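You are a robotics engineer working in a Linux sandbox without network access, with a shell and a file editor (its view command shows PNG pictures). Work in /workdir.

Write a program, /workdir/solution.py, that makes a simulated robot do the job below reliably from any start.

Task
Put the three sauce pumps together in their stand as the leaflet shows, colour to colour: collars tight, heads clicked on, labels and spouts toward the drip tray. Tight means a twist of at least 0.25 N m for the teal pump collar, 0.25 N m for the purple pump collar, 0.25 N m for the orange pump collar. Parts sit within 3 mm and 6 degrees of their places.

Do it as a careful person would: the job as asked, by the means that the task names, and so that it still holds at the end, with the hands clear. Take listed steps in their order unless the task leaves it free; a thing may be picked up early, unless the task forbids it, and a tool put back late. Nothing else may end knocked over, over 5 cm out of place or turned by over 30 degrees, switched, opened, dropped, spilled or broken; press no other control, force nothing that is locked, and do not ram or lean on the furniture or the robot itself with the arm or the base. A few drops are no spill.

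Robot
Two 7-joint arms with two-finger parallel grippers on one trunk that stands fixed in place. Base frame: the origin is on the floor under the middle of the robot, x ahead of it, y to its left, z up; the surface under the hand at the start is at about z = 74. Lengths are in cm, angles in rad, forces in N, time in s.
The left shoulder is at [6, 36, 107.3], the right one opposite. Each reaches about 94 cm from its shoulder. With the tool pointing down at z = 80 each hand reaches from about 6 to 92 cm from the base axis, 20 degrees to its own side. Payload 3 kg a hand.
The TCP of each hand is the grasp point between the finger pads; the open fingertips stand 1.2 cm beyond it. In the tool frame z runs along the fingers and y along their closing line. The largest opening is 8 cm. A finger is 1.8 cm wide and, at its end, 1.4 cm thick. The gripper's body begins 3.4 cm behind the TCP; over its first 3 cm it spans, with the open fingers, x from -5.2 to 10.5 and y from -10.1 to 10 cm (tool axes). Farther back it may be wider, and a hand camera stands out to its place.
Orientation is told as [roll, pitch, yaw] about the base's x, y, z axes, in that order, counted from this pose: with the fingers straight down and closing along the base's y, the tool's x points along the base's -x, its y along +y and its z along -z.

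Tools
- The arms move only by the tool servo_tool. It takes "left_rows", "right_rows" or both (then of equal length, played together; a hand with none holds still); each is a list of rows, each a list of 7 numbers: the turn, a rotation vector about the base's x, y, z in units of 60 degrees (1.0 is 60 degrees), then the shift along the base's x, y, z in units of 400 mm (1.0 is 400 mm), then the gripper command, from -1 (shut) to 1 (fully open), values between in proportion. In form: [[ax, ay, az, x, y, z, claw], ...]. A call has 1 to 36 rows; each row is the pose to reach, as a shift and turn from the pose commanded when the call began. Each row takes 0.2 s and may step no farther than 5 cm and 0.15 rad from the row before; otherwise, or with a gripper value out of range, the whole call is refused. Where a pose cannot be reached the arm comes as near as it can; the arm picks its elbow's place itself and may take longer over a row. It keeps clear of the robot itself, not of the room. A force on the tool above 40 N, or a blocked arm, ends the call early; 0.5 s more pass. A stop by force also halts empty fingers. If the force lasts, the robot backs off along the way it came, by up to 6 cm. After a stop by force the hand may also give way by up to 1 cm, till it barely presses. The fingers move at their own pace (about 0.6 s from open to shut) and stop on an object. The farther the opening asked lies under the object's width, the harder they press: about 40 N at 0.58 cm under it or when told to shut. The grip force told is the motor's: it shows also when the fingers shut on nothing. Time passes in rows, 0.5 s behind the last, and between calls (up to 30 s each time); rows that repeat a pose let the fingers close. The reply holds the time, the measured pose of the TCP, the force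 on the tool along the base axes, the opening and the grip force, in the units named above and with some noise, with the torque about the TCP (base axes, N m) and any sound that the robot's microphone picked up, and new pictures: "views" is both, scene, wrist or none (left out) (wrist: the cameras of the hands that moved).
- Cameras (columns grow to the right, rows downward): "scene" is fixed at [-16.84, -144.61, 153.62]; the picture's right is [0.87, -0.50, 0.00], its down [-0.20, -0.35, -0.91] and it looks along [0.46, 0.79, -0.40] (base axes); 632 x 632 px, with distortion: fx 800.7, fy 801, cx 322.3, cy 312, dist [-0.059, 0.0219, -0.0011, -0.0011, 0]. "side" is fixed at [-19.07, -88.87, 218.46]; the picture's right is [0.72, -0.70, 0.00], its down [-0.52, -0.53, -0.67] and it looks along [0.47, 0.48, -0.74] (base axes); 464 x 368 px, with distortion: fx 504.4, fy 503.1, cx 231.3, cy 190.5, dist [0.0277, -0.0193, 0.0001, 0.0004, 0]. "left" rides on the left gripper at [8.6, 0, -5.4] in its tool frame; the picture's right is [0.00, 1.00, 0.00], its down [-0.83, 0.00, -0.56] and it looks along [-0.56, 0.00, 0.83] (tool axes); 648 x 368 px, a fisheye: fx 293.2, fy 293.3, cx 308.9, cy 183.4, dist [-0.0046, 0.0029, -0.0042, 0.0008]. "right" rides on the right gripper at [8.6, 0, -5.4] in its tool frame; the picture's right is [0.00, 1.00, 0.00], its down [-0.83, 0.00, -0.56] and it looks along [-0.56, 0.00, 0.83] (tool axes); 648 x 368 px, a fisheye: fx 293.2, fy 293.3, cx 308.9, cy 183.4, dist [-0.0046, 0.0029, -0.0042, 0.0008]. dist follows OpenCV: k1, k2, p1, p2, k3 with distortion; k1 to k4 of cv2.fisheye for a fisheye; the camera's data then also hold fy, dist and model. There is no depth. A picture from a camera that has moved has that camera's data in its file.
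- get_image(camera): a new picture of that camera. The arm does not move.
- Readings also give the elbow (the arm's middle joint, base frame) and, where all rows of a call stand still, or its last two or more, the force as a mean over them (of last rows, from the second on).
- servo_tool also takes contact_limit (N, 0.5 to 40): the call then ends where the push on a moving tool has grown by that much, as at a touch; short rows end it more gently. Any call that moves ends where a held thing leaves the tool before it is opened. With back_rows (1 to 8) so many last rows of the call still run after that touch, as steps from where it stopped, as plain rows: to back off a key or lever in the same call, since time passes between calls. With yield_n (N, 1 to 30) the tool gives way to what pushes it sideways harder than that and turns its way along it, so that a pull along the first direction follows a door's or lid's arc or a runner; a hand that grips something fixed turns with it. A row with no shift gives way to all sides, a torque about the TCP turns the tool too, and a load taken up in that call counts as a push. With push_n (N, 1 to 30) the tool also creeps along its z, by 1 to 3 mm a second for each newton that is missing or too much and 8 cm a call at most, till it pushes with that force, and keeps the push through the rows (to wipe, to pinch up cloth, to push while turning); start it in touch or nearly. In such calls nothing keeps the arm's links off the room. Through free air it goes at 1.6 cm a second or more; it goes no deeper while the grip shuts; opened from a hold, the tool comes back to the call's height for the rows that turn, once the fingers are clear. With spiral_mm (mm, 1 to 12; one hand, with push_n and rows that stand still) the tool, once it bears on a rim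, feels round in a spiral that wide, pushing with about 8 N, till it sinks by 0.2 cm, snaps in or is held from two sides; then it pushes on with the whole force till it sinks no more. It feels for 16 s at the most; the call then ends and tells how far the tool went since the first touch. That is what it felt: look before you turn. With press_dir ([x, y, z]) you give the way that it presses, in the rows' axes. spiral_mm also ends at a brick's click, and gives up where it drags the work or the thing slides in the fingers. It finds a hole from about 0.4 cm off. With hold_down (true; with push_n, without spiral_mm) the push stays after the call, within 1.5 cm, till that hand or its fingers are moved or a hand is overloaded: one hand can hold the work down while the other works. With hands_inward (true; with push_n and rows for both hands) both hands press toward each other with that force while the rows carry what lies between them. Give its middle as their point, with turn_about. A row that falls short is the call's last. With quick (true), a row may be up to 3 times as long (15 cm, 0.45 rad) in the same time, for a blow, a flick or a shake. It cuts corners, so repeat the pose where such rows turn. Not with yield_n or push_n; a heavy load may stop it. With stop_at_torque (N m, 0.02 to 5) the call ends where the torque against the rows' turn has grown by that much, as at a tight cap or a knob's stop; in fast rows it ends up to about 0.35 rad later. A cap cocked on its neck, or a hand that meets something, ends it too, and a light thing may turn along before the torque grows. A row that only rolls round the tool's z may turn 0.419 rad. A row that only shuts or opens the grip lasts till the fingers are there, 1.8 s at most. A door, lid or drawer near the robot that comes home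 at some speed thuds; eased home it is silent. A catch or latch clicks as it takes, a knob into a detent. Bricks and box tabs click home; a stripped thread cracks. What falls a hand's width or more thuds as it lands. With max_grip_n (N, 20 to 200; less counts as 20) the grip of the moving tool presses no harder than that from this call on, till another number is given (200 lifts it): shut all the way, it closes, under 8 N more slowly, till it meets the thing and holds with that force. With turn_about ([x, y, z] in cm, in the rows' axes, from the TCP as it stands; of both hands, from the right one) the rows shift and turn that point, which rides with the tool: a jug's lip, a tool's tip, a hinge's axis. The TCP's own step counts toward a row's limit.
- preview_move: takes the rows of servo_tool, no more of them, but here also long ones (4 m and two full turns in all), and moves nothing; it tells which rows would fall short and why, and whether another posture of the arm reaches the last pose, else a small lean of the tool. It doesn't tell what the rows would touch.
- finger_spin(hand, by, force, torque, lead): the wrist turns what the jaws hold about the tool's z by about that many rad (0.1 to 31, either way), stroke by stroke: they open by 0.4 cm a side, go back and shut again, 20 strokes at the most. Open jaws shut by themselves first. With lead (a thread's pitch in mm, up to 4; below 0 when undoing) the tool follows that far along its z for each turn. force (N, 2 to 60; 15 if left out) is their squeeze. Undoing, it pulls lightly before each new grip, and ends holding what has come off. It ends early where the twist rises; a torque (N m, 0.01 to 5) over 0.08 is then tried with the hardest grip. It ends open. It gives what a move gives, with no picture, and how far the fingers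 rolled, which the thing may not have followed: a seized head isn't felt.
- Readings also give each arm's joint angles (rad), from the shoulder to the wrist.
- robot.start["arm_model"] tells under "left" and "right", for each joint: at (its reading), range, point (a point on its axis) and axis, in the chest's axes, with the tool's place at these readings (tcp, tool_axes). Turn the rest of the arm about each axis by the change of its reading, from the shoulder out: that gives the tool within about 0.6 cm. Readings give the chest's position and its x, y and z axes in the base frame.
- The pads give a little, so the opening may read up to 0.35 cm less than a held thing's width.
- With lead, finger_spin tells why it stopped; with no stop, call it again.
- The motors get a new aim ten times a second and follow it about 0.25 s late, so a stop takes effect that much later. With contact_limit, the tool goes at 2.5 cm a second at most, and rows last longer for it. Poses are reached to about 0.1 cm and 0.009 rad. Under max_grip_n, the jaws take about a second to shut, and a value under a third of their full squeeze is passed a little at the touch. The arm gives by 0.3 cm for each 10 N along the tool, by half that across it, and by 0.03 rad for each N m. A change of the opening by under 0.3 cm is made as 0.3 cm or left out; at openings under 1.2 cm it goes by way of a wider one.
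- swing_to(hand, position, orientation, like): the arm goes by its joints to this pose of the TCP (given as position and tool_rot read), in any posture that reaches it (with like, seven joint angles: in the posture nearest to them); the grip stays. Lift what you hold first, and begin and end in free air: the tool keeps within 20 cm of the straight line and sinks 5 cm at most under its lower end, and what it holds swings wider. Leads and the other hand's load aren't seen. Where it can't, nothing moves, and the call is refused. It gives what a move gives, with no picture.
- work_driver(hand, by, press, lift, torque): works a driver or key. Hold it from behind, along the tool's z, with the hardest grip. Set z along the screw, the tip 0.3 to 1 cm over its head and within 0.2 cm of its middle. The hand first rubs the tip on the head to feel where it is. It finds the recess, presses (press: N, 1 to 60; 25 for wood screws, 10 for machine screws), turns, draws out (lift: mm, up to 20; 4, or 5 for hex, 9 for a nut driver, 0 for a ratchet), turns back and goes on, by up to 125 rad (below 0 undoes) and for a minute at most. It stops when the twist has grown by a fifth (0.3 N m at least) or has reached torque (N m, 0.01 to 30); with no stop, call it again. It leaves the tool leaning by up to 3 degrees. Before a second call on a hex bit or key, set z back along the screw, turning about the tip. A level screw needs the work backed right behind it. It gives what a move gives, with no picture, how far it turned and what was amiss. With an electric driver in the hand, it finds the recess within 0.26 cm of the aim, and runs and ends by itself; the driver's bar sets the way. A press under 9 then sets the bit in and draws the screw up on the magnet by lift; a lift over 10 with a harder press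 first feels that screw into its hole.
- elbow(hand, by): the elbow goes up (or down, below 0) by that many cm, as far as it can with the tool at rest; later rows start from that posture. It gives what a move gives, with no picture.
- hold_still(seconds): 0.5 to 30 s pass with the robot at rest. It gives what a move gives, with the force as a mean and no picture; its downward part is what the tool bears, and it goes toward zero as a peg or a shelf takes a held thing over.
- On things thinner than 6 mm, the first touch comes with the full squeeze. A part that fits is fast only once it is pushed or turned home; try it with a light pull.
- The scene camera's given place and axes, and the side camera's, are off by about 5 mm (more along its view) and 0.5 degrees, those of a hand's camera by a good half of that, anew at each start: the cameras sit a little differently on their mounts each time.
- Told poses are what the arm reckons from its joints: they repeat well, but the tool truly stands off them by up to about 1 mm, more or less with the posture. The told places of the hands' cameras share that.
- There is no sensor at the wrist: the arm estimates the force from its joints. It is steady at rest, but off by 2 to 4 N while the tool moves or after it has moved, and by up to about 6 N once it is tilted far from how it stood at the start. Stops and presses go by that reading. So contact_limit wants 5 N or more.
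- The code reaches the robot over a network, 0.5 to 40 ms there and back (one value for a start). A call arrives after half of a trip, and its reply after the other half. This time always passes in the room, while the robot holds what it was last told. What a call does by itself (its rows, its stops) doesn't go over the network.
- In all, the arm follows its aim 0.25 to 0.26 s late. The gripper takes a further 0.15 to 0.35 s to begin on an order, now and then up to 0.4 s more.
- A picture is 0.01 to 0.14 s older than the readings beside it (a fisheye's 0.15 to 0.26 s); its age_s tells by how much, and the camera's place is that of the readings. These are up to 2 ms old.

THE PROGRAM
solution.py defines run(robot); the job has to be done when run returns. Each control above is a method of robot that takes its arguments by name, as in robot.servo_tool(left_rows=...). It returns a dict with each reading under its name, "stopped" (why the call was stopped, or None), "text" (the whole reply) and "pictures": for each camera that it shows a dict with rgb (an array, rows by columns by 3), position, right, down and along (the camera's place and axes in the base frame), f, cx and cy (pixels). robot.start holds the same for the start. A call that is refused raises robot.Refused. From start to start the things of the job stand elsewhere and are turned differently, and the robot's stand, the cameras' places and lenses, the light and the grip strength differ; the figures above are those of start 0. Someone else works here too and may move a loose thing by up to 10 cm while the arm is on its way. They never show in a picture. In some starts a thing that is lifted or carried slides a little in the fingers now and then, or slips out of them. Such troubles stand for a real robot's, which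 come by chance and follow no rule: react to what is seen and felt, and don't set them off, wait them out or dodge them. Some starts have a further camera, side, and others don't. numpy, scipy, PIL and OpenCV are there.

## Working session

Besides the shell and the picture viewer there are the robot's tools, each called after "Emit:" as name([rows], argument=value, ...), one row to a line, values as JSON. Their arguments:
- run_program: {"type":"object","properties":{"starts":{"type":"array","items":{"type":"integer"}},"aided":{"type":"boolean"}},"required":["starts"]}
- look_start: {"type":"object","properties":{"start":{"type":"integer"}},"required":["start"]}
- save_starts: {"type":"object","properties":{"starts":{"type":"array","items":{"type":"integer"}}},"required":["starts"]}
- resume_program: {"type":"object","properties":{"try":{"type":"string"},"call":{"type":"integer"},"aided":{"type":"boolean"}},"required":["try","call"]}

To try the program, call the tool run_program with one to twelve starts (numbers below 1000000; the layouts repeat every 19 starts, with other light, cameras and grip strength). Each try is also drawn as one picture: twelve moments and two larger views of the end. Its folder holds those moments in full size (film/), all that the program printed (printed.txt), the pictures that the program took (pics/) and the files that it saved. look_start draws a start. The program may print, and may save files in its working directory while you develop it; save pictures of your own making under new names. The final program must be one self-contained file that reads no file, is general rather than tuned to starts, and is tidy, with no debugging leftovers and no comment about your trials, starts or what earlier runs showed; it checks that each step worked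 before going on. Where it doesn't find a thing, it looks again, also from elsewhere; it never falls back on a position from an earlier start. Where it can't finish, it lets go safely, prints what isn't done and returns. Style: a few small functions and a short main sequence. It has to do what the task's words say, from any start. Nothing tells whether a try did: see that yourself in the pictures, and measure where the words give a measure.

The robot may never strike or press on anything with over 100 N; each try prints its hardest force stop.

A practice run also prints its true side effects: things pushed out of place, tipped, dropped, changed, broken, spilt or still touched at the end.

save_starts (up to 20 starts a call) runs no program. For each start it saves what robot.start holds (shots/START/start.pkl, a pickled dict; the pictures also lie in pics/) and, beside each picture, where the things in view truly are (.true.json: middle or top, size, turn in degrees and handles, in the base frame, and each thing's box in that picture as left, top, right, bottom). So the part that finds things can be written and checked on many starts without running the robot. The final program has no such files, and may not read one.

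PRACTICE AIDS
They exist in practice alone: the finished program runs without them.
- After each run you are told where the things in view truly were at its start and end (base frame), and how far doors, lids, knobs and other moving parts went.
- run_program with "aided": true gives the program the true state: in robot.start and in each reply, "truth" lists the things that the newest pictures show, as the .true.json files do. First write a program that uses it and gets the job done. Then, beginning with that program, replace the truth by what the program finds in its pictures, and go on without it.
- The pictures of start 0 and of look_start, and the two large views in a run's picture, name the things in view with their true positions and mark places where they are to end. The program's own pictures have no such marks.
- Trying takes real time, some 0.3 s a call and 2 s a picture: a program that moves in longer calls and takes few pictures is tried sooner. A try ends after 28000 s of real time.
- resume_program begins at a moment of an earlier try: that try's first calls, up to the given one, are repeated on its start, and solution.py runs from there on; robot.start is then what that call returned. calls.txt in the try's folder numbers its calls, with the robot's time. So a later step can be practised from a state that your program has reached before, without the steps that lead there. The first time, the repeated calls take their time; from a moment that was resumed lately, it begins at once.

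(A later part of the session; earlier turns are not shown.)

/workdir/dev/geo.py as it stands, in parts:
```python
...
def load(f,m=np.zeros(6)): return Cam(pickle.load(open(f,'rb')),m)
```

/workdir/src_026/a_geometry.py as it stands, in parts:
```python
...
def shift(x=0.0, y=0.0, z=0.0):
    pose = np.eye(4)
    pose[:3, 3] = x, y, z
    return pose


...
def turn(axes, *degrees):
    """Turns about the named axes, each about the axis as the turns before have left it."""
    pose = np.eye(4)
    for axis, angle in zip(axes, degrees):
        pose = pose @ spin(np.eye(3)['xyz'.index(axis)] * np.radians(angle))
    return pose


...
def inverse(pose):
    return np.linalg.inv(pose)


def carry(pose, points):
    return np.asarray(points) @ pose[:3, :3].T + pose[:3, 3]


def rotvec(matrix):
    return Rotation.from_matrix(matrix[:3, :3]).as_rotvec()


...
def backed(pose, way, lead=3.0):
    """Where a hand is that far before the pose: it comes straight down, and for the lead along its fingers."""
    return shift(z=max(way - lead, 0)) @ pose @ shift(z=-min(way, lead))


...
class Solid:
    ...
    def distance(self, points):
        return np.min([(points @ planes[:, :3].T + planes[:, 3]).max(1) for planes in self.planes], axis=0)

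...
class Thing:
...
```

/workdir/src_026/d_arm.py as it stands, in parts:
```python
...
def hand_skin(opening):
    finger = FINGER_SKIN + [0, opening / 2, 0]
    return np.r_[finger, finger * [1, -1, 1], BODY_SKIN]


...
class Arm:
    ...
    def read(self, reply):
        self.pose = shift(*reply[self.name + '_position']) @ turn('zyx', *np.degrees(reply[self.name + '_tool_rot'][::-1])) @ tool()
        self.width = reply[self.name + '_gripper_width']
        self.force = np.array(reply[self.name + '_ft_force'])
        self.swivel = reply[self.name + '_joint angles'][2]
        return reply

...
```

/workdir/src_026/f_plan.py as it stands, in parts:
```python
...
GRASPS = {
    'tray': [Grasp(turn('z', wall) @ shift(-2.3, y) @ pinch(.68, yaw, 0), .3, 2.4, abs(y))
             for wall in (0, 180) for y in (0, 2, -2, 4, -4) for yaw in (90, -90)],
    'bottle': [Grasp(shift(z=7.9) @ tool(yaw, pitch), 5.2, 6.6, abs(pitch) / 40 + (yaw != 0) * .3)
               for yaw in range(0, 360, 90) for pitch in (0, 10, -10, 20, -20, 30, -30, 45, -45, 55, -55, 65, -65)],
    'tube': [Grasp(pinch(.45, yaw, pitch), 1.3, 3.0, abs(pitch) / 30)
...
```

View /workdir/runs/029_start162/film.png

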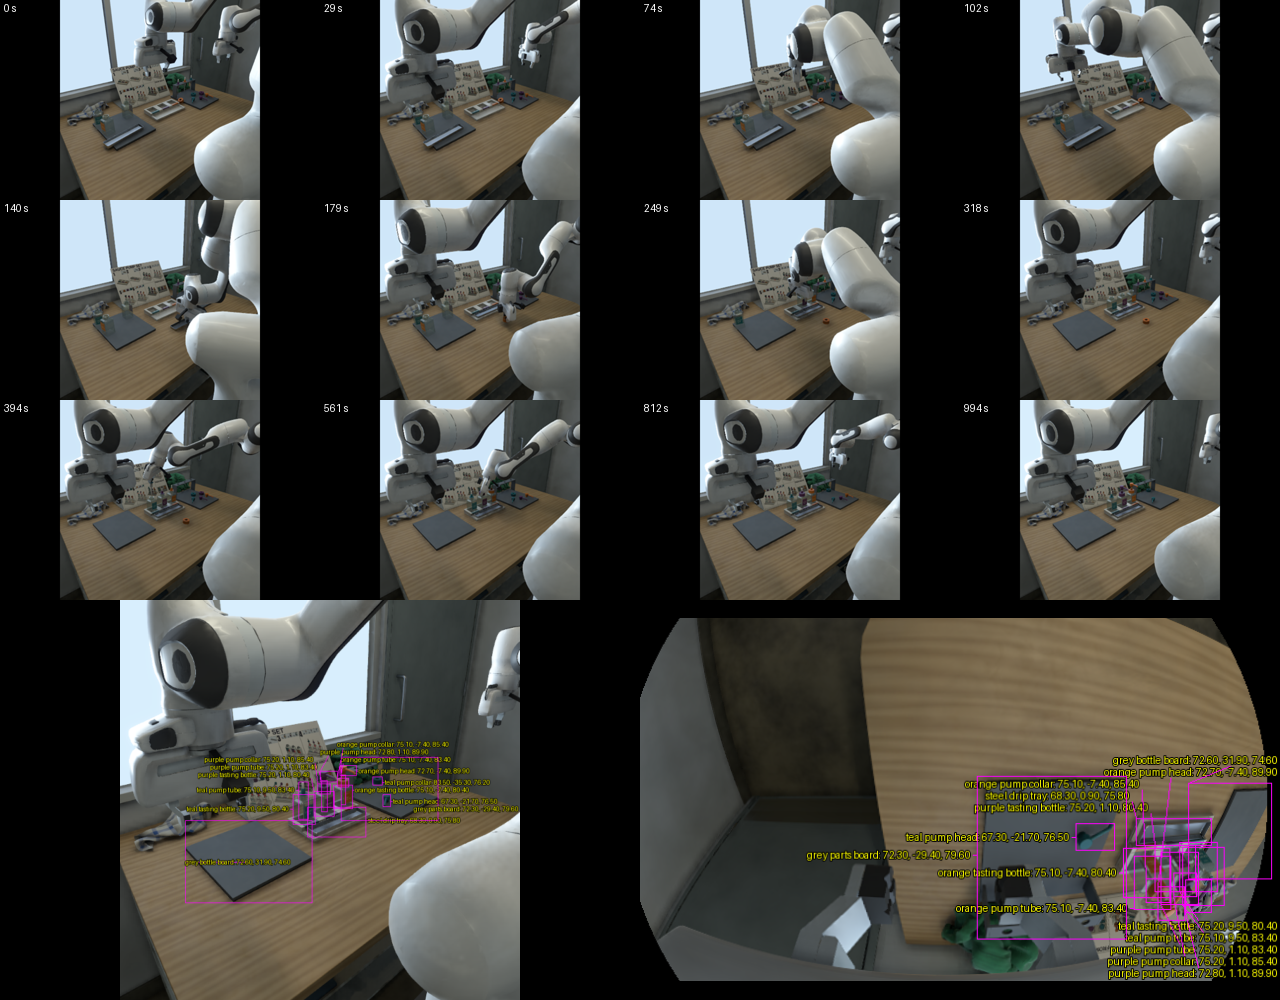

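```bash
cd /workdir && sed -n '/seat orange collar/,/DONE teal collar/p' runs/029_start152/log.txt | cut -c1-330; python - <<'E'
import pickle,glob
last=None
for f in sorted(glob.glob('/workdir/runs/029_start152/v/*.pkl')):
    p=pickle.load(open(f,'rb'))
    T={t['name']:t for t in p['truth'] or []}
    cur={k:(T[k]['centre'],T[k]['yaw']) for k in ('grey parts board','pump stand') if k in T}
    for k,v in cur.items():
        if last is None: last={}
        if last.get(k)!=v: print(f[-7:],p['t'],k,v); last[k]=v
E
```

```text
 365.2 c174 v56 seat orange collar right 4.7 (array([ 0.13, -0.32,  0.  ]), np.float64(21.94184348572977)) (array([ 0.17, -0.3 ,  0.  ]), np.float64(29.78861343025254))
 372.0 c176 v57    confirm [0.77 0.84] 0.04
 372.0 c176 v57    refit [ 70.65 -32.47  76.2 ] yaw 11.6 tilt 0.0 ERR [-0.05  0.03 -0.  ] yaw 0.0 truetilt 0
 373.4 c178 v58    confirm [0.64 0.71] 0.09
 373.4 c178 v58    refit [ 70.68 -32.46  76.2 ] yaw 18.9 tilt 0.0 ERR [-0.02  0.04  0.  ] yaw 0.0 truetilt 0
 375.4 c180 v58    feel -0.07 [0.5 1.3 1.1] 
 377.4 c181 v58    feel 0.02 [-0.9  1.6 -0.1] 
 379.0 c182 v58    grip 3.91 [-0.9  1.7 -0.1]
 382.5 c184 v59    in hand 0.28 0.41 0.31 [-0.01  0.01 -0.13 -0.05 -4.18  0.  ] was [ 70.   -17.48  92.4 ] yaw 14.8 tilt 0.1 ERR [-0.    0.02  0.  ] yaw 0.0 truetilt 0 now [ 70.04 -17.45  92.54] yaw 14.8 tilt 4.1 ERR [0.04 0.05 0.14] yaw 0.0 truetilt 0
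 382.5 c184 v59    stand 0.76 [66.9  -8.94 75.5 ] yaw -0.1 tilt 0.0 ERR [-0.1   0.06  0.  ] yaw -0.1 truetilt 0
 382.5 c184 v59    under 0.56 [ 70.1  -17.43  83.4 ] yaw -0.1 tilt 0.0 ERR [-0.    0.07  0.  ] yaw 0.0 truetilt 0
 388.4 c186 v59    feel 0.13 [-0.4  1.   1.4] stopped in row 21 (right hand): the force on the tool change
 391.2 c189 v60    let go 0.68 [-0.02 -0.1  -0.03  0.17 -0.1  -0.79] [ 70.13 -17.52  86.19] yaw 14.3 tilt 0.3 ERR [ 0.03 -0.02  0.09] yaw 0.0 truetilt 0
 391.2 c189 v60 seat orange collar right 1.8 (array([ 0.01, -0.  ,  0.  ]), np.float64(29.327244958648933)) (array([ 0.01, -0.  ,  0.  ]), np.float64(29.327244958648933))
 393.5 c191 v61    confirm [0.76 0.77] 0.01
 393.5 c191 v61    refit [ 70.2  -17.48  86.04] yaw 12.9 tilt 2.2 ERR [ 0.1   0.02 -0.06] yaw 0.0 truetilt 0
 394.9 c193 v62    confirm [0.68 0.66] 0.02
 394.9 c193 v62    refit [ 70.19 -17.49  86.06] yaw 11.2 tilt 0.6 ERR [ 0.09  0.01 -0.04] yaw 0.0 truetilt 0
 397.9 c195 v62    feel 0.04 [0.4 0.8 0.9] 
 399.6 c196 v62    grip 3.91 [0.2 1.1 1. ]
 401.8 c198 v62    feel 0.01 [0.6 0.7 0.7] stopped in row 2 (right hand): the force on the tool changed
 469.3 c199 v62       [right p=[ 70.01 -17.48  86.68] w=5.93 F=[0.3 0.9 0.1]] ['fingers rolled: 18.151', 'strokes: 7']
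 469.3 c199 v62    spin  [ 70.01 -17.48  86.68] -0.12
 471.9 c202 v63    let go 0.81 [-0.06  0.    0.01 -0.02 -0.    0.01] [ 69.99 -17.49  85.41] yaw -0.1 tilt 0.0 ERR [-0.11 -0.09  0.01] yaw 0.0 truetilt 0
 471.9 c202 v63 seat orange collar right 3.7 (array([-0., -0.,  0.]), np.float64(29.868152202730485)) (array([-0., -0.,  0.]), np.float64(29.868152202730485))
 477.9 c204 v64    confirm [0.6  0.76] 0.12
 477.9 c204 v64    refit [ 70.02 -17.46  85.49] yaw 5.2 tilt 4.5 ERR [-0.08 -0.06  0.09] yaw 0.0 truetilt 0
 479.3 c206 v65    confirm [0.51 0.55] 0.06
 479.3 c206 v65    refit [ 70.04 -17.47  85.51] yaw 5.4 tilt 4.0 ERR [-0.06 -0.07  0.11] yaw 0.0 truetilt 0
 482.3 c208 v65    feel -0.09 [0.2 1.6 0.7] 
 484.0 c209 v65    grip 3.91 [0.2 1.5 0.7]
 486.3 c211 v65    feel -0.02 [0.2 0.8 0.5] stopped in row 2 (right hand): the force on the tool changed
 523.2 c212 v65       [right p=[ 70.11 -17.51  86.79] w=5.93 F=[0.8 1.1 0.5]] ['fingers rolled: 3.718', 'strokes: 5', 'stopped: the twist at the wrist rose to the torque asked for']
 523.2 c212 v65    spin the twist at the wrist rose to the torque asked for [ 70.11 -17.51  86.79] 0.02
 525.8 c215 v66    let go 0.78 [ 0.04 -0.02 -0.01  0.11 -0.02 -0.14] [ 70.09 -17.52  85.39] yaw -0.3 tilt 0.1 ERR [-0.01 -0.02 -0.01] yaw 0.0 truetilt 0
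 525.8 c215 v66 DONE orange collar [ 70.09 -17.52  85.39] yaw -0.3 tilt 0.1 ERR [-0.01 -0.02 -0.01] yaw 0.0 truetilt 0
 525.8 c215 v66 seat purple collar right 2.5 (array([0., 0., 0.]), np.float64(5.344182117258555)) (array([ 0., -0.,  0.]), np.float64(44.78861343025255))
 532.7 c217 v67    confirm [0.19 0.88] 0.41
 532.7 c217 v67    refit [ 67.71 -47.4   76.45] yaw 161.2 tilt 4.7 ERR [-0.39  0.    0.25] yaw 0.0 truetilt 0
 534.1 c219 v68    confirm [0.42 0.7 ] 0.19
 534.1 c219 v68    refit [ 67.8  -47.45  76.49] yaw 154.7 tilt 3.2 ERR [-0.3  -0.05  0.29] yaw 0.0 truetilt 0
 537.6 c221 v68    feel -0.05 [0.4 0.  0.1] 
 539.2 c222 v68    grip 3.91 [ 0.9 -0.2  0.9]
 544.1 c224 v69    in hand 0.37 0.37 0.12 [-0.01  0.   -0.02 -0.01 -1.9  -0.  ] was [70.07 -8.93 92.42] yaw -165.1 tilt 0.2 ERR [-0.23 -0.23  0.32] yaw 0.0 truetilt 4 now [70.11 -8.89 92.44] yaw -165.1 tilt 2.1 ERR [-0.19 -0.19  0.34] yaw 0.0 truetilt 4
 544.1 c224 v69    stand 0.68 [66.94 -8.98 75.5 ] yaw -0.2 tilt 0.0 ERR [-0.06  0.02  0.  ] yaw -0.2 truetilt 0
 544.1 c224 v69    under 0.7 [70.1  -8.94 83.4 ] yaw -0.2 tilt 0.0 ERR [ 0.    0.06 -0.  ] yaw 0.0 truetilt 0
 549.8 c226 v69    feel 0.33 [0.  0.7 1.2] stopped in row 19 (right hand): the force on the tool change
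 553.4 c228 v69    feel 0.34 [0.2 0.2 1.5] stopped in row 3 (right hand): the force on the tool changed
 570.5 c229 v69       [right p=[70.38 -8.92 87.86] w=3.91 F=[-4.1  0.4  8.7]] ['the right tool went since the first touch: [0.24, -0.03, 0.08]']
 571.6 c230 v69    feel 0.42 [-1.7  1.   0.9] stopped in row 3 (right hand): the force on the tool changed
 574.4 c233 v70    in hand 0.46 0.46 0.1 [-0.01  0.01  0.04 -0.02  1.39  0.  ] was [70.08 -8.99 92.43] yaw -165.0 tilt 0.2 ERR [-0.12 -0.19  0.33] yaw 0.0 truetilt 2 now [70.05 -9.   92.39] yaw -165.0 tilt 1.5 ERR [-0.15 -0.2   0.29] yaw 0.0 truetilt 2
 574.4 c233 v70    stand 0.69 [66.95 -9.   75.5 ] yaw -0.1 tilt 0.0 ERR [-0.05  0.    0.  ] yaw -0.1 truetilt 0
 574.4 c233 v70    under 0.03 [70.05 -8.99 83.4 ] yaw -0.1 tilt 0.0 ERR [-0.25 -0.09 -6.  ] yaw 0.0 truetilt 2
 580.2 c235 v70    feel 0.35 [-0.3 -0.3  0.4] stopped in row 20 (right hand): the force on the tool change
 583.8 c237 v70    feel 0.34 [-0.4 -0.3  1. ] stopped in row 3 (right hand): the force on the tool changed
 601.0 c238 v70       [right p=[70.35 -9.02 87.81] w=3.91 F=[-2.3  1.9  5.3]] ['the right tool went since the first touch: [0.27, -0.1, 0.04]']
 602.1 c239 v70    feel 0.35 [-0.4  1.7 -0.4] stopped in row 3 (right hand): the force on the tool changed
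 604.9 c242 v71    in hand 0.54 0.54 0.11 [-0.    0.01  0.07 -0.03  1.13 -0.  ] was [70.08 -8.99 92.5 ] yaw -165.3 tilt 0.2 ERR [-0.12 -0.19  0.3 ] yaw 0.0 truetilt 1 now [70.06 -9.   92.43] yaw -165.3 tilt 1.3 ERR [-0.14 -0.2   0.23] yaw 0.0 truetilt 1
 604.9 c242 v71    stand 0.68 [66.94 -8.96 75.5 ] yaw -0.1 tilt 0.0 ERR [-0.06  0.04  0.  ] yaw -0.1 truetilt 0
 604.9 c242 v71    under 0.07 [70.01 -8.94 83.4 ] yaw -0.1 tilt 0.0 ERR [-0.29 -0.04 -6.1 ] yaw 0.0 truetilt 1
 610.7 c244 v71    feel 0.31 [0.8 0.3 1. ] stopped in row 21 (right hand): the force on the tool change
 614.5 c246 v71    feel 0.31 [ 0.6 -0.3  0.7] stopped in row 3 (right hand): the force on the tool changed
 631.6 c247 v71       [right p=[70.08 -9.3  87.77] w=3.91 F=[0.5 2.5 5.5]] ['the right tool went since the first touch: [-0.03, -0.34, 0.0]']
 632.8 c248 v71    feel 0.27 [0.2 1.6 0.8] stopped in row 3 (right hand): the force on the tool changed
 710.5 c249 v71       [right p=[70.16 -8.84 87.65] w=1.25 F=[ 1.3 -0.1  2.2]] ['fingers rolled: 16.842', 'strokes: 7', 'stopped: the grip shut on nothing']
 710.5 c249 v71    spin the grip shut on nothing [70.16 -8.84 87.65] 0.86
 713.3 c252 v72    let go 0.82 [ 0.08 -0.01 -0.02  0.07  0.02  0.15] [70.15 -9.   85.37] yaw 0.0 tilt 0.1 ERR [-0.05 -0.   -0.03] yaw 0.0 truetilt 0
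 713.3 c252 v72 seat purple collar right 4.0 (array([0., 0., 0.]), np.float64(45.003774131651724)) (array([0., 0., 0.]), np.float64(45.003774131651724))
 715.7 c254 v73    confirm [0.81 0.81] 0.01
 715.7 c254 v73    refit [70.19 -8.97 85.27] yaw -0.7 tilt 1.9 ERR [-0.01  0.03 -0.13] yaw 0.0 truetilt 0
 717.0 c256 v74    confirm [0.82 0.84] 0.05
 717.0 c256 v74    refit [70.18 -8.98 85.33] yaw -1.1 tilt 1.7 ERR [-0.02  0.02 -0.07] yaw 0.0 truetilt 0
 720.1 c258 v74    feel 0.01 [-0.3  1.2  0.9] 
 721.9 c259 v74    grip 3.91 [-0.3  1.2  0.8]
 724.1 c261 v74    feel 0.0 [-1.3  0.6  0.7] stopped in row 2 (right hand): the force on the tool changed
 763.8 c262 v74       [right p=[70.32 -9.13 86.69] w=5.93 F=[0.4 0.9 0.4]] ['fingers rolled: 5.271', 'strokes: 5', 'stopped: the twist at the wrist rose to the torque asked for']
 763.8 c262 v74    spin the twist at the wrist rose to the torque asked for [70.32 -9.13 86.69] -0.12
 766.4 c265 v75    let go 0.84 [ 0.07 -0.02 -0.    0.02 -0.03 -0.41] [70.14 -9.02 85.39] yaw -0.6 tilt 0.0 ERR [-0.06 -0.02 -0.01] yaw 0.0 truetilt 0
 766.4 c265 v75 DONE purple collar [70.14 -9.02 85.39] yaw -0.6 tilt 0.0 ERR [-0.06 -0.02 -0.01] yaw 0.0 truetilt 0
 766.4 c265 v75 seat teal collar right 3.0 (array([0., 0., 0.]), np.float64(-2.7882277224670986)) (array([ 0., -0.,  0.]), np.float64(44.78861343025251))
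 772.9 c267 v76    confirm [0.23 0.87] 0.35
 772.9 c267 v76    refit [ 69.81 -39.02  76.48] yaw 25.8 tilt 5.5 ERR [-0.39 -0.02  0.28] yaw 0.0 truetilt 0
 774.2 c269 v77    confirm [0.63 0.68] 0.14
 774.2 c269 v77    refit [ 69.88 -39.    76.52] yaw 21.9 tilt 1.7 ERR [-0.32 -0.    0.32] yaw 0.0 truetilt 0
 777.5 c271 v77    feel -0.02 [0.1 0.7 1.4] 
 779.1 c272 v77    grip 3.88 [0.4 0.8 1.3]
 784.0 c274 v78    in hand 0.46 0.46 0.08 [-0.01  0.02 -0.04 -0.06 -0.74  0.01] was [70.07 -0.5  92.43] yaw 74.7 tilt 0.1 ERR [-0.23 -0.2   0.23] yaw 0.0 truetilt 2 now [70.07 -0.47 92.46] yaw 74.7 tilt 0.9 ERR [-0.23 -0.17  0.26] yaw 0.0 truetilt 2
 784.0 c274 v78    stand 0.66 [67.06 -8.99 75.5 ] yaw -0.3 tilt 0.0 ERR [-0.04  0.01  0.  ] yaw -0.3 truetilt 0
 784.0 c274 v78    under 0.65 [70.26 -0.43 83.4 ] yaw -0.3 tilt 0.0 ERR [ 0.06 -0.03 -0.  ] yaw 0.0 truetilt 0
 789.5 c276 v78    feel 0.89 [-0.3  1.4  1.5] stopped in row 19 (right hand): the force on the tool change
 793.1 c278 v78    feel 0.39 [-0.7  0.9  2.3] stopped in row 3 (right hand): the force on the tool changed
 810.3 c279 v78       [right p=[70.42 -0.74 87.8 ] w=3.84 F=[-0.5  1.8  7.6]] ['the right tool went since the first touch: [0.03, -0.31, -0.03]']
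 811.4 c280 v78    feel 0.37 [0.4 2.4 0.1] stopped in row 3 (right hand): the force on the tool changed
 814.2 c283 v79    in hand 0.5 0.5 0.08 [-0.01  0.03  0.06 -0.16  0.38  0.  ] was [70.12 -0.51 92.44] yaw 75.0 tilt 0.4 ERR [-0.18 -0.21  0.34] yaw 0.0 truetilt 0 now [70.09 -0.49 92.38] yaw 75.0 tilt 0.4 ERR [-0.21 -0.19  0.28] yaw 0.0 truetilt 0
 814.2 c283 v79    stand 0.68 [67.04 -8.97 75.5 ] yaw -0.2 tilt 0.0 ERR [-0.06  0.03  0.  ] yaw -0.2 truetilt 0
 814.2 c283 v79    under 0.08 [70.18 -0.48 83.4 ] yaw -0.2 tilt 0.0 ERR [-0.12 -0.28 -6.  ] yaw 0.0 truetilt 0
 820.1 c285 v79    feel 0.35 [ 0.4  0.1 -0.9] stopped in row 20 (right hand): the force on the tool change
 823.8 c287 v79    feel 0.34 [-0.1  0.5 -0.2] stopped in row 3 (right hand): the force on the tool changed
 840.7 c288 v79       [right p=[70.53 -0.67 87.81] w=3.84 F=[-2.5  1.8  6.6]] ['the right tool went since the first touch: [0.28, -0.16, 0.02]']
 842.0 c289 v79    feel 0.34 [-0.2  2.4  1.1] stopped in row 3 (right hand): the force on the tool changed
 844.8 c292 v80    in hand 0.58 0.58 0.09 [-0.    0.    0.06 -0.02  0.85  0.  ] was [70.09 -0.44 92.45] yaw 74.7 tilt 0.1 ERR [-0.11 -0.14  0.25] yaw 0.0 truetilt 1 now [70.08 -0.45 92.39] yaw 74.7 tilt 0.9 ERR [-0.12 -0.15  0.19] yaw 0.0 truetilt 1
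 844.8 c292 v80    stand 0.7 [67.05 -8.98 75.5 ] yaw -0.3 tilt 0.0 ERR [-0.05  0.02  0.  ] yaw -0.3 truetilt 0
 844.8 c292 v80    under 0.08 [70.17 -0.47 83.4 ] yaw -0.3 tilt 0.0 ERR [-0.13 -0.27 -6.  ] yaw 0.0 truetilt 1
 850.6 c294 v80    feel 0.28 [ 0.4 -0.2 -0.2] stopped in row 20 (right hand): the force on the tool change
 926.0 c295 v80       [right p=[70.3  -0.53 87.32] w=5.85 F=[-0.3  0.5  0.5]] ['fingers rolled: 17.296', 'strokes: 8', 'stopped: the twist at the wrist rose to the torque asked for']
 926.0 c295 v80    spin the twist at the wrist rose to the torque asked for [70.3  -0.53 87.32] 0.53
 928.6 c298 v81    let go 0.82 [ 0.09 -0.04 -0.01  0.08  0.   -0.2 ] [70.18 -0.54 85.38] yaw -0.4 tilt 0.1 ERR [-0.12 -0.04 -0.02] yaw 0.0 truetilt 0
 928.6 c298 v81 DONE teal collar [70.18 -0.54 85.38] yaw -0.4 tilt 0.1 ERR [-0.12 -0.04 -0.02] yaw 0.0 truetilt 0
001.pkl 0.0 grey parts board ([67.3, -39.0, 79.6], -90.0)
001.pkl 0.0 pump stand ([67.0, -9.0, 75.5], -90.0)
059.pkl 382.5 grey parts board ([67.6, -39.0, 79.6], -90.0)
072.pkl 713.3 pump stand ([67.1, -9.0, 75.5], -90.0)
```

```bash
cd /workdir && cat dev/plantest.py | head -40; cat > tmp/b152.py <<'E'
import sys; sys.argv=[sys.argv[0],'[]']
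exec(open('/workdir/dev/plantest.py').read())
P=[pickle.load(open(f'/workdir/runs/029_start152/v/{n:03d}.pkl','rb')) for n in (57,58,59)]
for p in P: print(p['p'],p['width'])
rack=Thing('rack',pose=shift(77.8,-39,85.2))
R0=np.eye(4); R0[:3,:3]=P[1]['R']
# grasp pose
part=shift(70.68,-32.46,75.2)@turn('z',18.9)
for g in GRASPS['collar']:
    G=part@g.pose
    if np.linalg.norm(rotvec(inverse(G)@R0))<.13 :
        print('cand',G[:3,3],g.cost,np.linalg.norm(rotvec(inverse(G)@R0)))
        for way in (0,1,2,3,4.5,6,9):
            Q=backed(G,way); pts=hand_skin(g.opening); d=rack.solid.distance(carry(inverse(rack.pose)@Q,pts)); k=d.argmin()
            print('  way',way,round(d[k],2),pts[k],carry(Q,pts[k]))
        for z in (1,2,3,4,5,6,7,8,9):
            Q=shift(z=z)@G; pts=hand_skin(g.opening); d=rack.solid.distance(carry(inverse(rack.pose)@Q,pts)); k=d.argmin()
            print('  up',z,round(d[k],2),pts[k],carry(Q,pts[k]))
E
python tmp/b152.py; grep -E "scan .* tube" runs/029_start152/log.txt | cut -c1-150; grep -h "confirm" runs/02[369]_*/log.txt | sed 's/.*confirm//' | tr -d '[]' | awk '{ if ($3>0.2) print $0}' | sort -k3 -n | column -c 200
```

```text
import pickle,glob,sys,time
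for f in sorted(glob.glob('/workdir/src/[a-g]_*.py')): exec(compile(open(f).read(),f,'exec'))
np.set_printoptions(precision=2,suppress=True,linewidth=220)
NAMES={'bottle':'{} tasting bottle','collar':'{} pump collar','head':'{} pump head','tube':'{} pump tube','tray':'steel drip tray','stand':'pump stand'}
MID={'bottle':[0,0,5.4],'collar':[0,0,1],'head':[-2.35,0,1.3],'tube':[0,0,-2.4],'tray':[0,0,.8],'stand':[0,0,1.5]}
POSES=pickle.load(open('/workdir/data/poses.pkl','rb')); TRUTHS=[pickle.load(open(f'/workdir/data/truth{k}.pkl','rb')) for k in range(19)]
LAY=lambda T: TRUTHS.index(T) if T in TRUTHS else None
def tp(T,th):
    t=T[NAMES[th.kind].format(th.colour)]
    if (LAY(T),th.kind,th.colour) in POSES: return POSES[LAY(T),th.kind,th.colour]
    c=np.array(t['centre']); R=turn('z',t['yaw']+90)
    if t['tilt']>2:
        S=np.array(T['pump stand']['centre']); rel=c-S
        if th.kind=='collar': R=turn('x',-t['tilt'] if rel[1]>-30 else t['tilt'])
        if th.kind=='bottle': R=turn('x',-t['tilt'] if rel[1]>30 else t['tilt'])@turn('z',90)
        if th.kind=='tray': R=R
        if th.kind=='head': R=turn('z',t['yaw']-13)@turn('yx',-9.4,90); R[:3,3]=0
    return shift(*c)@R@shift(*-np.array(MID[th.kind]))
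class R: pass
FV=R(); FV.arm=R(); FV.arm.stand=None
for s in (eval(sys.argv[1]) if len(sys.argv)>1 else range(19)):
    T=pickle.load(open(f'/workdir/data/truth{s}.pkl','rb')); r=R(); r.start=pickle.load(open(f'/workdir/shots/{s}/start.pkl','rb'))
    sc=Scene(r); t0=time.time()
    for b,c in zip(sc.every('bottle'),COLOURS): b.colour=c
    for th in [sc.stand]+sc.parts: th.pose=tp(T,th); th.views=[FV]
    sc.leaflet.pose=sc.stand.pose; sc.place_rack(); out=[]
    def desc(part,w):
        a=w.arm; p0=a.split(part.pose@w.grasp.pose); p1=a.split(w.goal@w.grasp.pose)
        return f"{a.name[0]}{w.cost:.1f}({p0[1]:.0f}/{np.degrees(np.linalg.norm(p0[0])):.0f}>{p1[1]:.0f}/{np.degrees(np.linalg.norm(p1[0])):.0f})"
    def stg(part):
        w=plan_staging(sc,part)
        if not w: out.append(f'{part.kind[:2]}{(part.colour or " ")[0]} NOSTAGE'); return False
        out.append(f'{part.kind[:2]}{(part.colour or " ")[0]} stage '+desc(part,w)); part.pose=w.goal; part.staged=True; return True
    sc.parts.sort(key=lambda p:(list(SEAT_Z).index(p.kind),not (p.kind=='head' and p.toppled)))
    for k,part in enumerate(sc.parts):
        if k==1:
            bottles=[Thing('bottle',pose=sc.seat(Thing('bottle',c))) for c in COLOURS]
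            for q in sc.every('collar','head'):
                if hemmed_in(sc,q): out.append('early'); stg(q)
        w=plan_seating(sc,part)
[ 69.75 -32.87  87.2 ] 5.17
[ 69.71 -32.94  80.28] 5.17
[ 69.93 -17.52  93.67] 3.91
cand [ 70.68 -32.46  77.44] 1.4 0.1296666331235034
  way 0 0.04 [ -2.1  -10.2   -6.85] [ 76.06 -41.13  84.59]
  way 1 0.11 [-2.16 -9.84 -5.3 ] [ 76.06 -40.7   84.09]
  way 2 -0.0 [ -2.1  -10.2   -4.43] [ 76.18 -41.05  84.2 ]
  way 3 0.01 [ -2.1  -10.2   -3.74] [ 76.09 -41.11  84.49]
  way 4.5 0.43 [ -2.  -10.2  -3.4] [ 76.11 -41.1   85.63]
  way 6 1.36 [ -0.32 -10.2   -3.4 ] [ 74.8  -41.98  86.56]
  way 9 3.0 [-0.9 -4.   1.2] [ 73.1  -35.65  85.43]
  up 1 -0.16 [ -2.1  -10.2   -6.16] [ 76.26 -41.    84.94]
  up 2 -0.14 [-2.16 -9.84 -4.43] [ 76.59 -40.34  84.34]
  up 3 -0.47 [ -2.1  -10.2   -3.74] [ 76.94 -40.54  84.67]
  up 4 -0.17 [ -1.16 -10.2   -3.4 ] [ 76.3  -40.97  85.03]
  up 5 0.54 [ -0.32 -10.2   -3.4 ] [ 75.65 -41.41  85.74]
  up 6 1.29 [  0.42 -10.2   -3.4 ] [ 75.08 -41.79  86.49]
  up 7 2.0 [  1.26 -10.2   -3.4 ] [ 74.42 -42.24  87.2 ]
  up 8 2.15 [-0.9 -4.   1.2] [ 73.95 -35.08  84.62]
  up 9 2.15 [-0.9 -4.   1.2] [ 73.95 -35.08  85.62]
cand [ 70.35 -32.68  77.44] 1.8 0.1296666331235034
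  way 0 0.26 [ -2.1  -10.2   -6.16] [ 75.93 -41.22  83.94]
  way 1 0.21 [ -2.1 -10.2  -5.3] [ 75.89 -41.25  84.07]
  way 2 0.25 [ -2.1  -10.2   -4.43] [ 75.85 -41.28  84.2 ]
  way 3 0.24 [ -2.1 -10.2  -3.4] [ 75.86 -41.27  84.17]
  way 4.5 0.43 [ -2.  -10.2  -3.4] [ 75.78 -41.32  85.63]
  way 6 1.63 [ -0.32 -10.2   -3.4 ] [ 74.47 -42.2   86.56]
  way 9 3.33 [-0.9 -4.   1.2] [ 72.77 -35.87  85.43]
  up 1 0.07 [ -2.1 -10.2  -5.3] [ 76.17 -41.06  84.13]
  up 2 -0.14 [-2.16 -9.84 -4.43] [ 76.26 -40.57  84.34]
  up 3 -0.47 [ -2.1  -10.2   -3.74] [ 76.61 -40.76  84.67]
  up 4 0.11 [ -2.  -10.2  -3.4] [ 76.63 -40.75  85.31]
  up 5 0.78 [ -0.32 -10.2   -3.4 ] [ 75.32 -41.63  85.74]
  up 6 1.36 [  0.42 -10.2   -3.4 ] [ 74.74 -42.02  86.49]
  up 7 2.01 [  1.26 -10.2   -3.4 ] [ 74.09 -42.46  87.2 ]
  up 8 2.48 [-0.9 -4.   1.2] [ 73.62 -35.3   84.62]
  up 9 2.48 [-0.9 -4.   1.2] [ 73.62 -35.3   85.62]
  38.5 c22 v11 scan orange tube 0.67 [ 77.72 -38.98  82.8 ] yaw 142.1 tilt 0.0 ERR [-0.08  0.02  0.  ] yaw 0.0 truetilt 0
  38.5 c22 v11 scan purple tube 0.86 [ 77.79 -31.18  82.8 ] yaw -6.5 tilt 0.0 ERR [-0.01  0.02  0.  ] yaw 0.0 truetilt 0
  38.5 c22 v11 scan teal tube 0.89 [ 77.75 -46.79  82.8 ] yaw 8.3 tilt 0.0 ERR [-0.05  0.01  0.  ] yaw 0.0 truetilt 0bash: column: command not found
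```

```bash
cd /workdir && grep -H "confirm" runs/02[0369]_*/log.txt | sed 's/runs.\(.*\).log.txt.* v\([0-9]*\) *confirm/\1 v\2/' | tr -d '[]' | awk '{ if ($5>0.22 && $4>$3+0.2) print $0}' | sort -k5 -n | paste - - - ; grep -h confirm runs/02[0369]_*/log.txt | wc -l
```

```text
029_start164 v68 0.43 0.71 0.23	020_start77 v304 0.19 0.83 0.25	026_start144 v78 0.28 0.81 0.25
026_start136 v118 0.28 0.8  0.27	029_start166 v33 0.27 0.71 0.27	029_start152 v89 0.25 0.92 0.29
023_start129 v44 0.35 0.62 0.3	020_start77 v311 0.18 0.81 0.31	026_start140 v33 0.64 0.87 0.33
020_start83 v49 0.2  0.54 0.34	029_start152 v76 0.23 0.87 0.35	029_start152 v82 0.5  0.81 0.38
029_start152 v83 0.43 0.68 0.4	029_start152 v67 0.19 0.88 0.41	020_start84 v81 0.15 0.8  0.45
023_start124 v52 0.12 0.52 0.83		
1246
```

```bash
cd /workdir && for x in "029_start164 68" "026_start144 78" "026_start136 118" "029_start166 33" "029_start152 89" "029_start152 82" "023_start129 44" "026_start140 33" "020_start83 49" "020_start84 81"; do set -- $x; echo == $x; grep -B2 -A3 " v$2    confirm" runs/$1/log.txt | cut -c1-150; done
```

```text
== 029_start164 68
 463.2 c202 v67    let go 0.81 [-0.01 -0.12 -0.02  0.13 -0.12  0.13] [70.17 -7.71 85.38] yaw 0.2 tilt 0.2 ERR [ 0.07 -0.21 -0.02] yaw 0.0 truetilt 0
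 463.2 c202 v67 seat orange collar right 4.0 (array([ 0., -0.,  0.]), np.float64(45.23829410227195)) (array([ 0., -0.,  0.]), np.float64(45.2382941022
 469.4 c204 v68    confirm [0.43 0.71] 0.23
 469.4 c204 v68    refit [70.19 -7.63 85.53] yaw -0.7 tilt 8.5 ERR [ 0.09 -0.13  0.13] yaw 0.0 truetilt 0
 470.8 c206 v69    confirm [0.19 0.45] 0.22
 470.8 c206 v69    refit [70.17 -7.55 85.64] yaw -5.6 tilt 0.5 ERR [ 0.07 -0.05  0.24] yaw 0.0 truetilt 0
== 026_start144 78
 646.9 c242 v77    let go 0.85 [-0.04 -0.05 -0.02  0.01 -0.17  0.37] [75.21  4.67 86.12] yaw -134.8 tilt 0.2 ERR [0.01 0.07 0.02] yaw 0.0 truetilt 0
 646.9 c242 v77 seat teal collar left 3.5 (array([0., 0., 0.]), np.float64(-44.77855620271039)) (array([0., 0., 0.]), np.float64(-44.77855620271039))
 657.3 c245 v78    confirm [0.28 0.81] 0.25
 657.3 c245 v78    refit [75.06  4.59 86.25] yaw -140.9 tilt 2.5 ERR [-0.14 -0.01  0.15] yaw 0.0 truetilt 0
 658.6 c247 v79    confirm [0.61 0.8 ] 0.07
 658.6 c247 v79    refit [75.01  4.56 86.22] yaw -142.5 tilt 2.2 ERR [-0.19 -0.04  0.12] yaw 0.0 truetilt 0
== 026_start136 118
 929.7 c362 v117 DONE purple head [72.81 -3.98 89.83] yaw 0.6 tilt 0.3 ERR [ 0.01 -0.08 -0.07] yaw -0.4 truetilt 1
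 929.7 c362 v117 seat teal head left 3.0 (array([-0.01,  0.01,  0.  ]), np.float64(-161.46834619716452)) (array([-0., -0.,  0.]), np.float64(-0.128199
 946.3 c366 v118    confirm [0.28 0.8 ] 0.27
 946.3 c366 v118    refit [48.39  6.01 74.92] yaw -156.5 tilt 9.4 ERR [-0.01  0.01 -0.08] yaw -0.5 truetilt 11
 949.1 c368 v119    confirm [0.71 0.83] 0.1
 949.1 c368 v119    refit [48.37  6.   74.88] yaw -156.0 tilt 11.6 ERR [-0.03 -0.   -0.12] yaw 0.0 truetilt 11
== 029_start166 33
 183.2 c81 v32    let go 0.69 [-0.06 -0.01  0.03  0.22 -0.41  0.65] [47.94 -8.8  79.42] yaw -74.4 tilt 0.2 ERR [-0.06  0.1   0.02] yaw 0.6 truetilt 0
 183.2 c81 v32 seat orange bottle right 1.7 (array([-0., -0.,  0.]), np.float64(15.581503572475853)) (array([ 0., -0.,  0.]), np.float64(89.8771760509
 193.8 c84 v33    confirm [0.27 0.71] 0.27
 193.8 c84 v33    refit [47.94 -8.84 79.4 ] yaw -74.5 tilt 0.0 ERR [-0.06  0.06 -0.  ] yaw 0.5 truetilt 0
 195.2 c86 v34    confirm [0.28 0.6 ] 0.2
 195.2 c86 v34    refit [47.98 -9.01 79.4 ] yaw -73.5 tilt 0.0 ERR [-0.02 -0.11 -0.  ] yaw 1.5 truetilt 0
== 029_start152 89
 968.3 c321 v88 DONE orange head [ 67.72 -17.51  89.74] yaw -0.6 tilt 0.5 ERR [-0.08 -0.01 -0.06] yaw -0.6 truetilt 1
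 968.3 c321 v88 seat purple head right 1.7 (array([-0., -0.,  0.]), np.float64(-41.93726266466459)) (array([-0., -0.,  0.]), np.float64(-0.21138656974
 977.1 c323 v89    confirm [0.25 0.92] 0.29
 977.1 c323 v89    refit [ 56.74 -37.46  76.5 ] yaw -42.7 tilt 0.0 ERR [-0.26  0.14  0.  ] yaw -0.7 truetilt 0
 978.5 c325 v90    confirm [0.41 0.91] 0.21
 978.5 c325 v90    refit [ 56.92 -37.53  76.5 ] yaw -42.0 tilt 0.0 ERR [-0.08  0.07  0.  ] yaw -0.0 truetilt 0
== 029_start152 82
 928.6 c298 v81 DONE teal collar [70.18 -0.54 85.38] yaw -0.4 tilt 0.1 ERR [-0.12 -0.04 -0.02] yaw 0.0 truetilt 0
 928.6 c298 v81 seat orange head right 1.3 (array([-0., -0.,  0.]), np.float64(-0.0994960688671469)) (array([-0., -0.,  0.]), np.float64(-0.2113865697
 936.0 c300 v82    confirm [0.5  0.81] 0.38
 936.0 c300 v82    refit [ 58.85 -46.81  76.5 ] yaw 0.1 tilt 0.0 ERR [-0.35 -0.01 -0.  ] yaw 0.1 truetilt 0
 937.5 c302 v83    confirm [0.43 0.68] 0.4
 937.5 c302 v83    refit [ 58.92 -46.83  76.5 ] yaw 0.4 tilt 0.0 ERR [-0.28 -0.03 -0.  ] yaw 0.4 truetilt 0
== 023_start129 44
 240.1 c118 v43 DONE purple bottle [70.22  5.85 80.31] yaw -0.6 tilt 0.8 ERR [ 0.02 -0.05 -0.09] yaw -0.6 truetilt 0
 240.1 c118 v43 seat teal bottle left 2.8 (array([ 0.01, -0.02,  0.  ]), np.float64(-165.92856760418474)) (array([-0., -0.,  0.]), np.float64(-0.06692
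 244.8 c120 v44    confirm [0.35 0.62] 0.3
 244.8 c120 v44    refit [47.9   6.39 79.4 ] yaw -166.0 tilt 0.0 ERR [-0.   -0.01 -0.  ] yaw -0.0 truetilt 0
 246.2 c122 v45    confirm [0.55 0.71] 0.11
 246.2 c122 v45    refit [47.98  6.42 79.4 ] yaw -165.7 tilt 0.0 ERR [ 0.08  0.02 -0.  ] yaw 0.3 truetilt 0
== 026_start140 33
 142.5 c68 v32 label purple 0.94
 142.5 c68 v32 seat tray left 3.2 (array([ 0.01, -0.11,  0.  ]), np.float64(-23.292389904352497)) (array([-0.,  0.,  0.]), np.float64(-90.080951818954
 152.8 c70 v33    confirm [0.64 0.87] 0.33
 152.8 c70 v33    refit [52.6  31.51 75.83] yaw 66.6 tilt 6.2 ERR [-0.2   0.01 -0.17] yaw -0.4 truetilt 6
 154.2 c72 v34    confirm [0.6  0.81] 0.09
 154.2 c72 v34    refit [52.6  31.53 75.9 ] yaw 66.5 tilt 6.0 ERR [-0.2   0.03 -0.1 ] yaw -0.5 truetilt 6
== 020_start83 49
 265.9 c118 v48    let go 0.82 [-0.11 -0.03  0.    0.33 -0.42 -0.1 ] [47.88 -3.91 79.27] yaw -75.5 tilt 0.6 ERR [ 0.08 -0.41 -0.13] yaw -0.5 truetilt 
 265.9 c118 v48 seat purple bottle right 1.9 (array([-0.  , -0.01,  0.  ]), np.float64(14.526701040850057)) (array([ 0., -0.,  0.]), np.float64(89.963
 277.0 c121 v49    confirm [0.2  0.54] 0.34
 277.0 c121 v49    refit [47.78 -3.65 79.4 ] yaw -74.6 tilt 0.0 ERR [-0.02 -0.15  0.  ] yaw 0.4 truetilt 0
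 278.4 c123 v50    confirm [0.55 0.6 ] 0.07
 278.4 c123 v50    refit [47.76 -3.64 79.4 ] yaw -74.4 tilt 0.0 ERR [-0.04 -0.14  0.  ] yaw 0.6 truetilt 0
== 020_start84 81
 763.4 c273 v80    let go 0.76 [-0.17  0.13  0.02 -0.2  -0.36  0.75] [70.44 14.74 85.82] yaw 45.7 tilt 1.0 ERR [ 0.34  0.24 -0.28] yaw 0.0 truetilt 0
 763.4 c273 v80 seat teal collar left 2.3 (array([ 0.02, -0.  ,  0.  ]), np.float64(-29.344224358781894)) (array([ 0.02, -0.  ,  0.  ]), np.float64(-2
 774.1 c276 v81    confirm [0.15 0.8 ] 0.45
 774.1 c276 v81    refit [70.12 14.44 86.29] yaw 44.8 tilt 2.0 ERR [ 0.02 -0.06  0.19] yaw 0.0 truetilt 0
 775.4 c278 v82    confirm [0.62 0.63] 0.03
 775.4 c278 v82    refit [70.11 14.43 86.28] yaw 44.0 tilt 0.7 ERR [ 0.01 -0.07  0.18] yaw 0.0 truetilt 0
```

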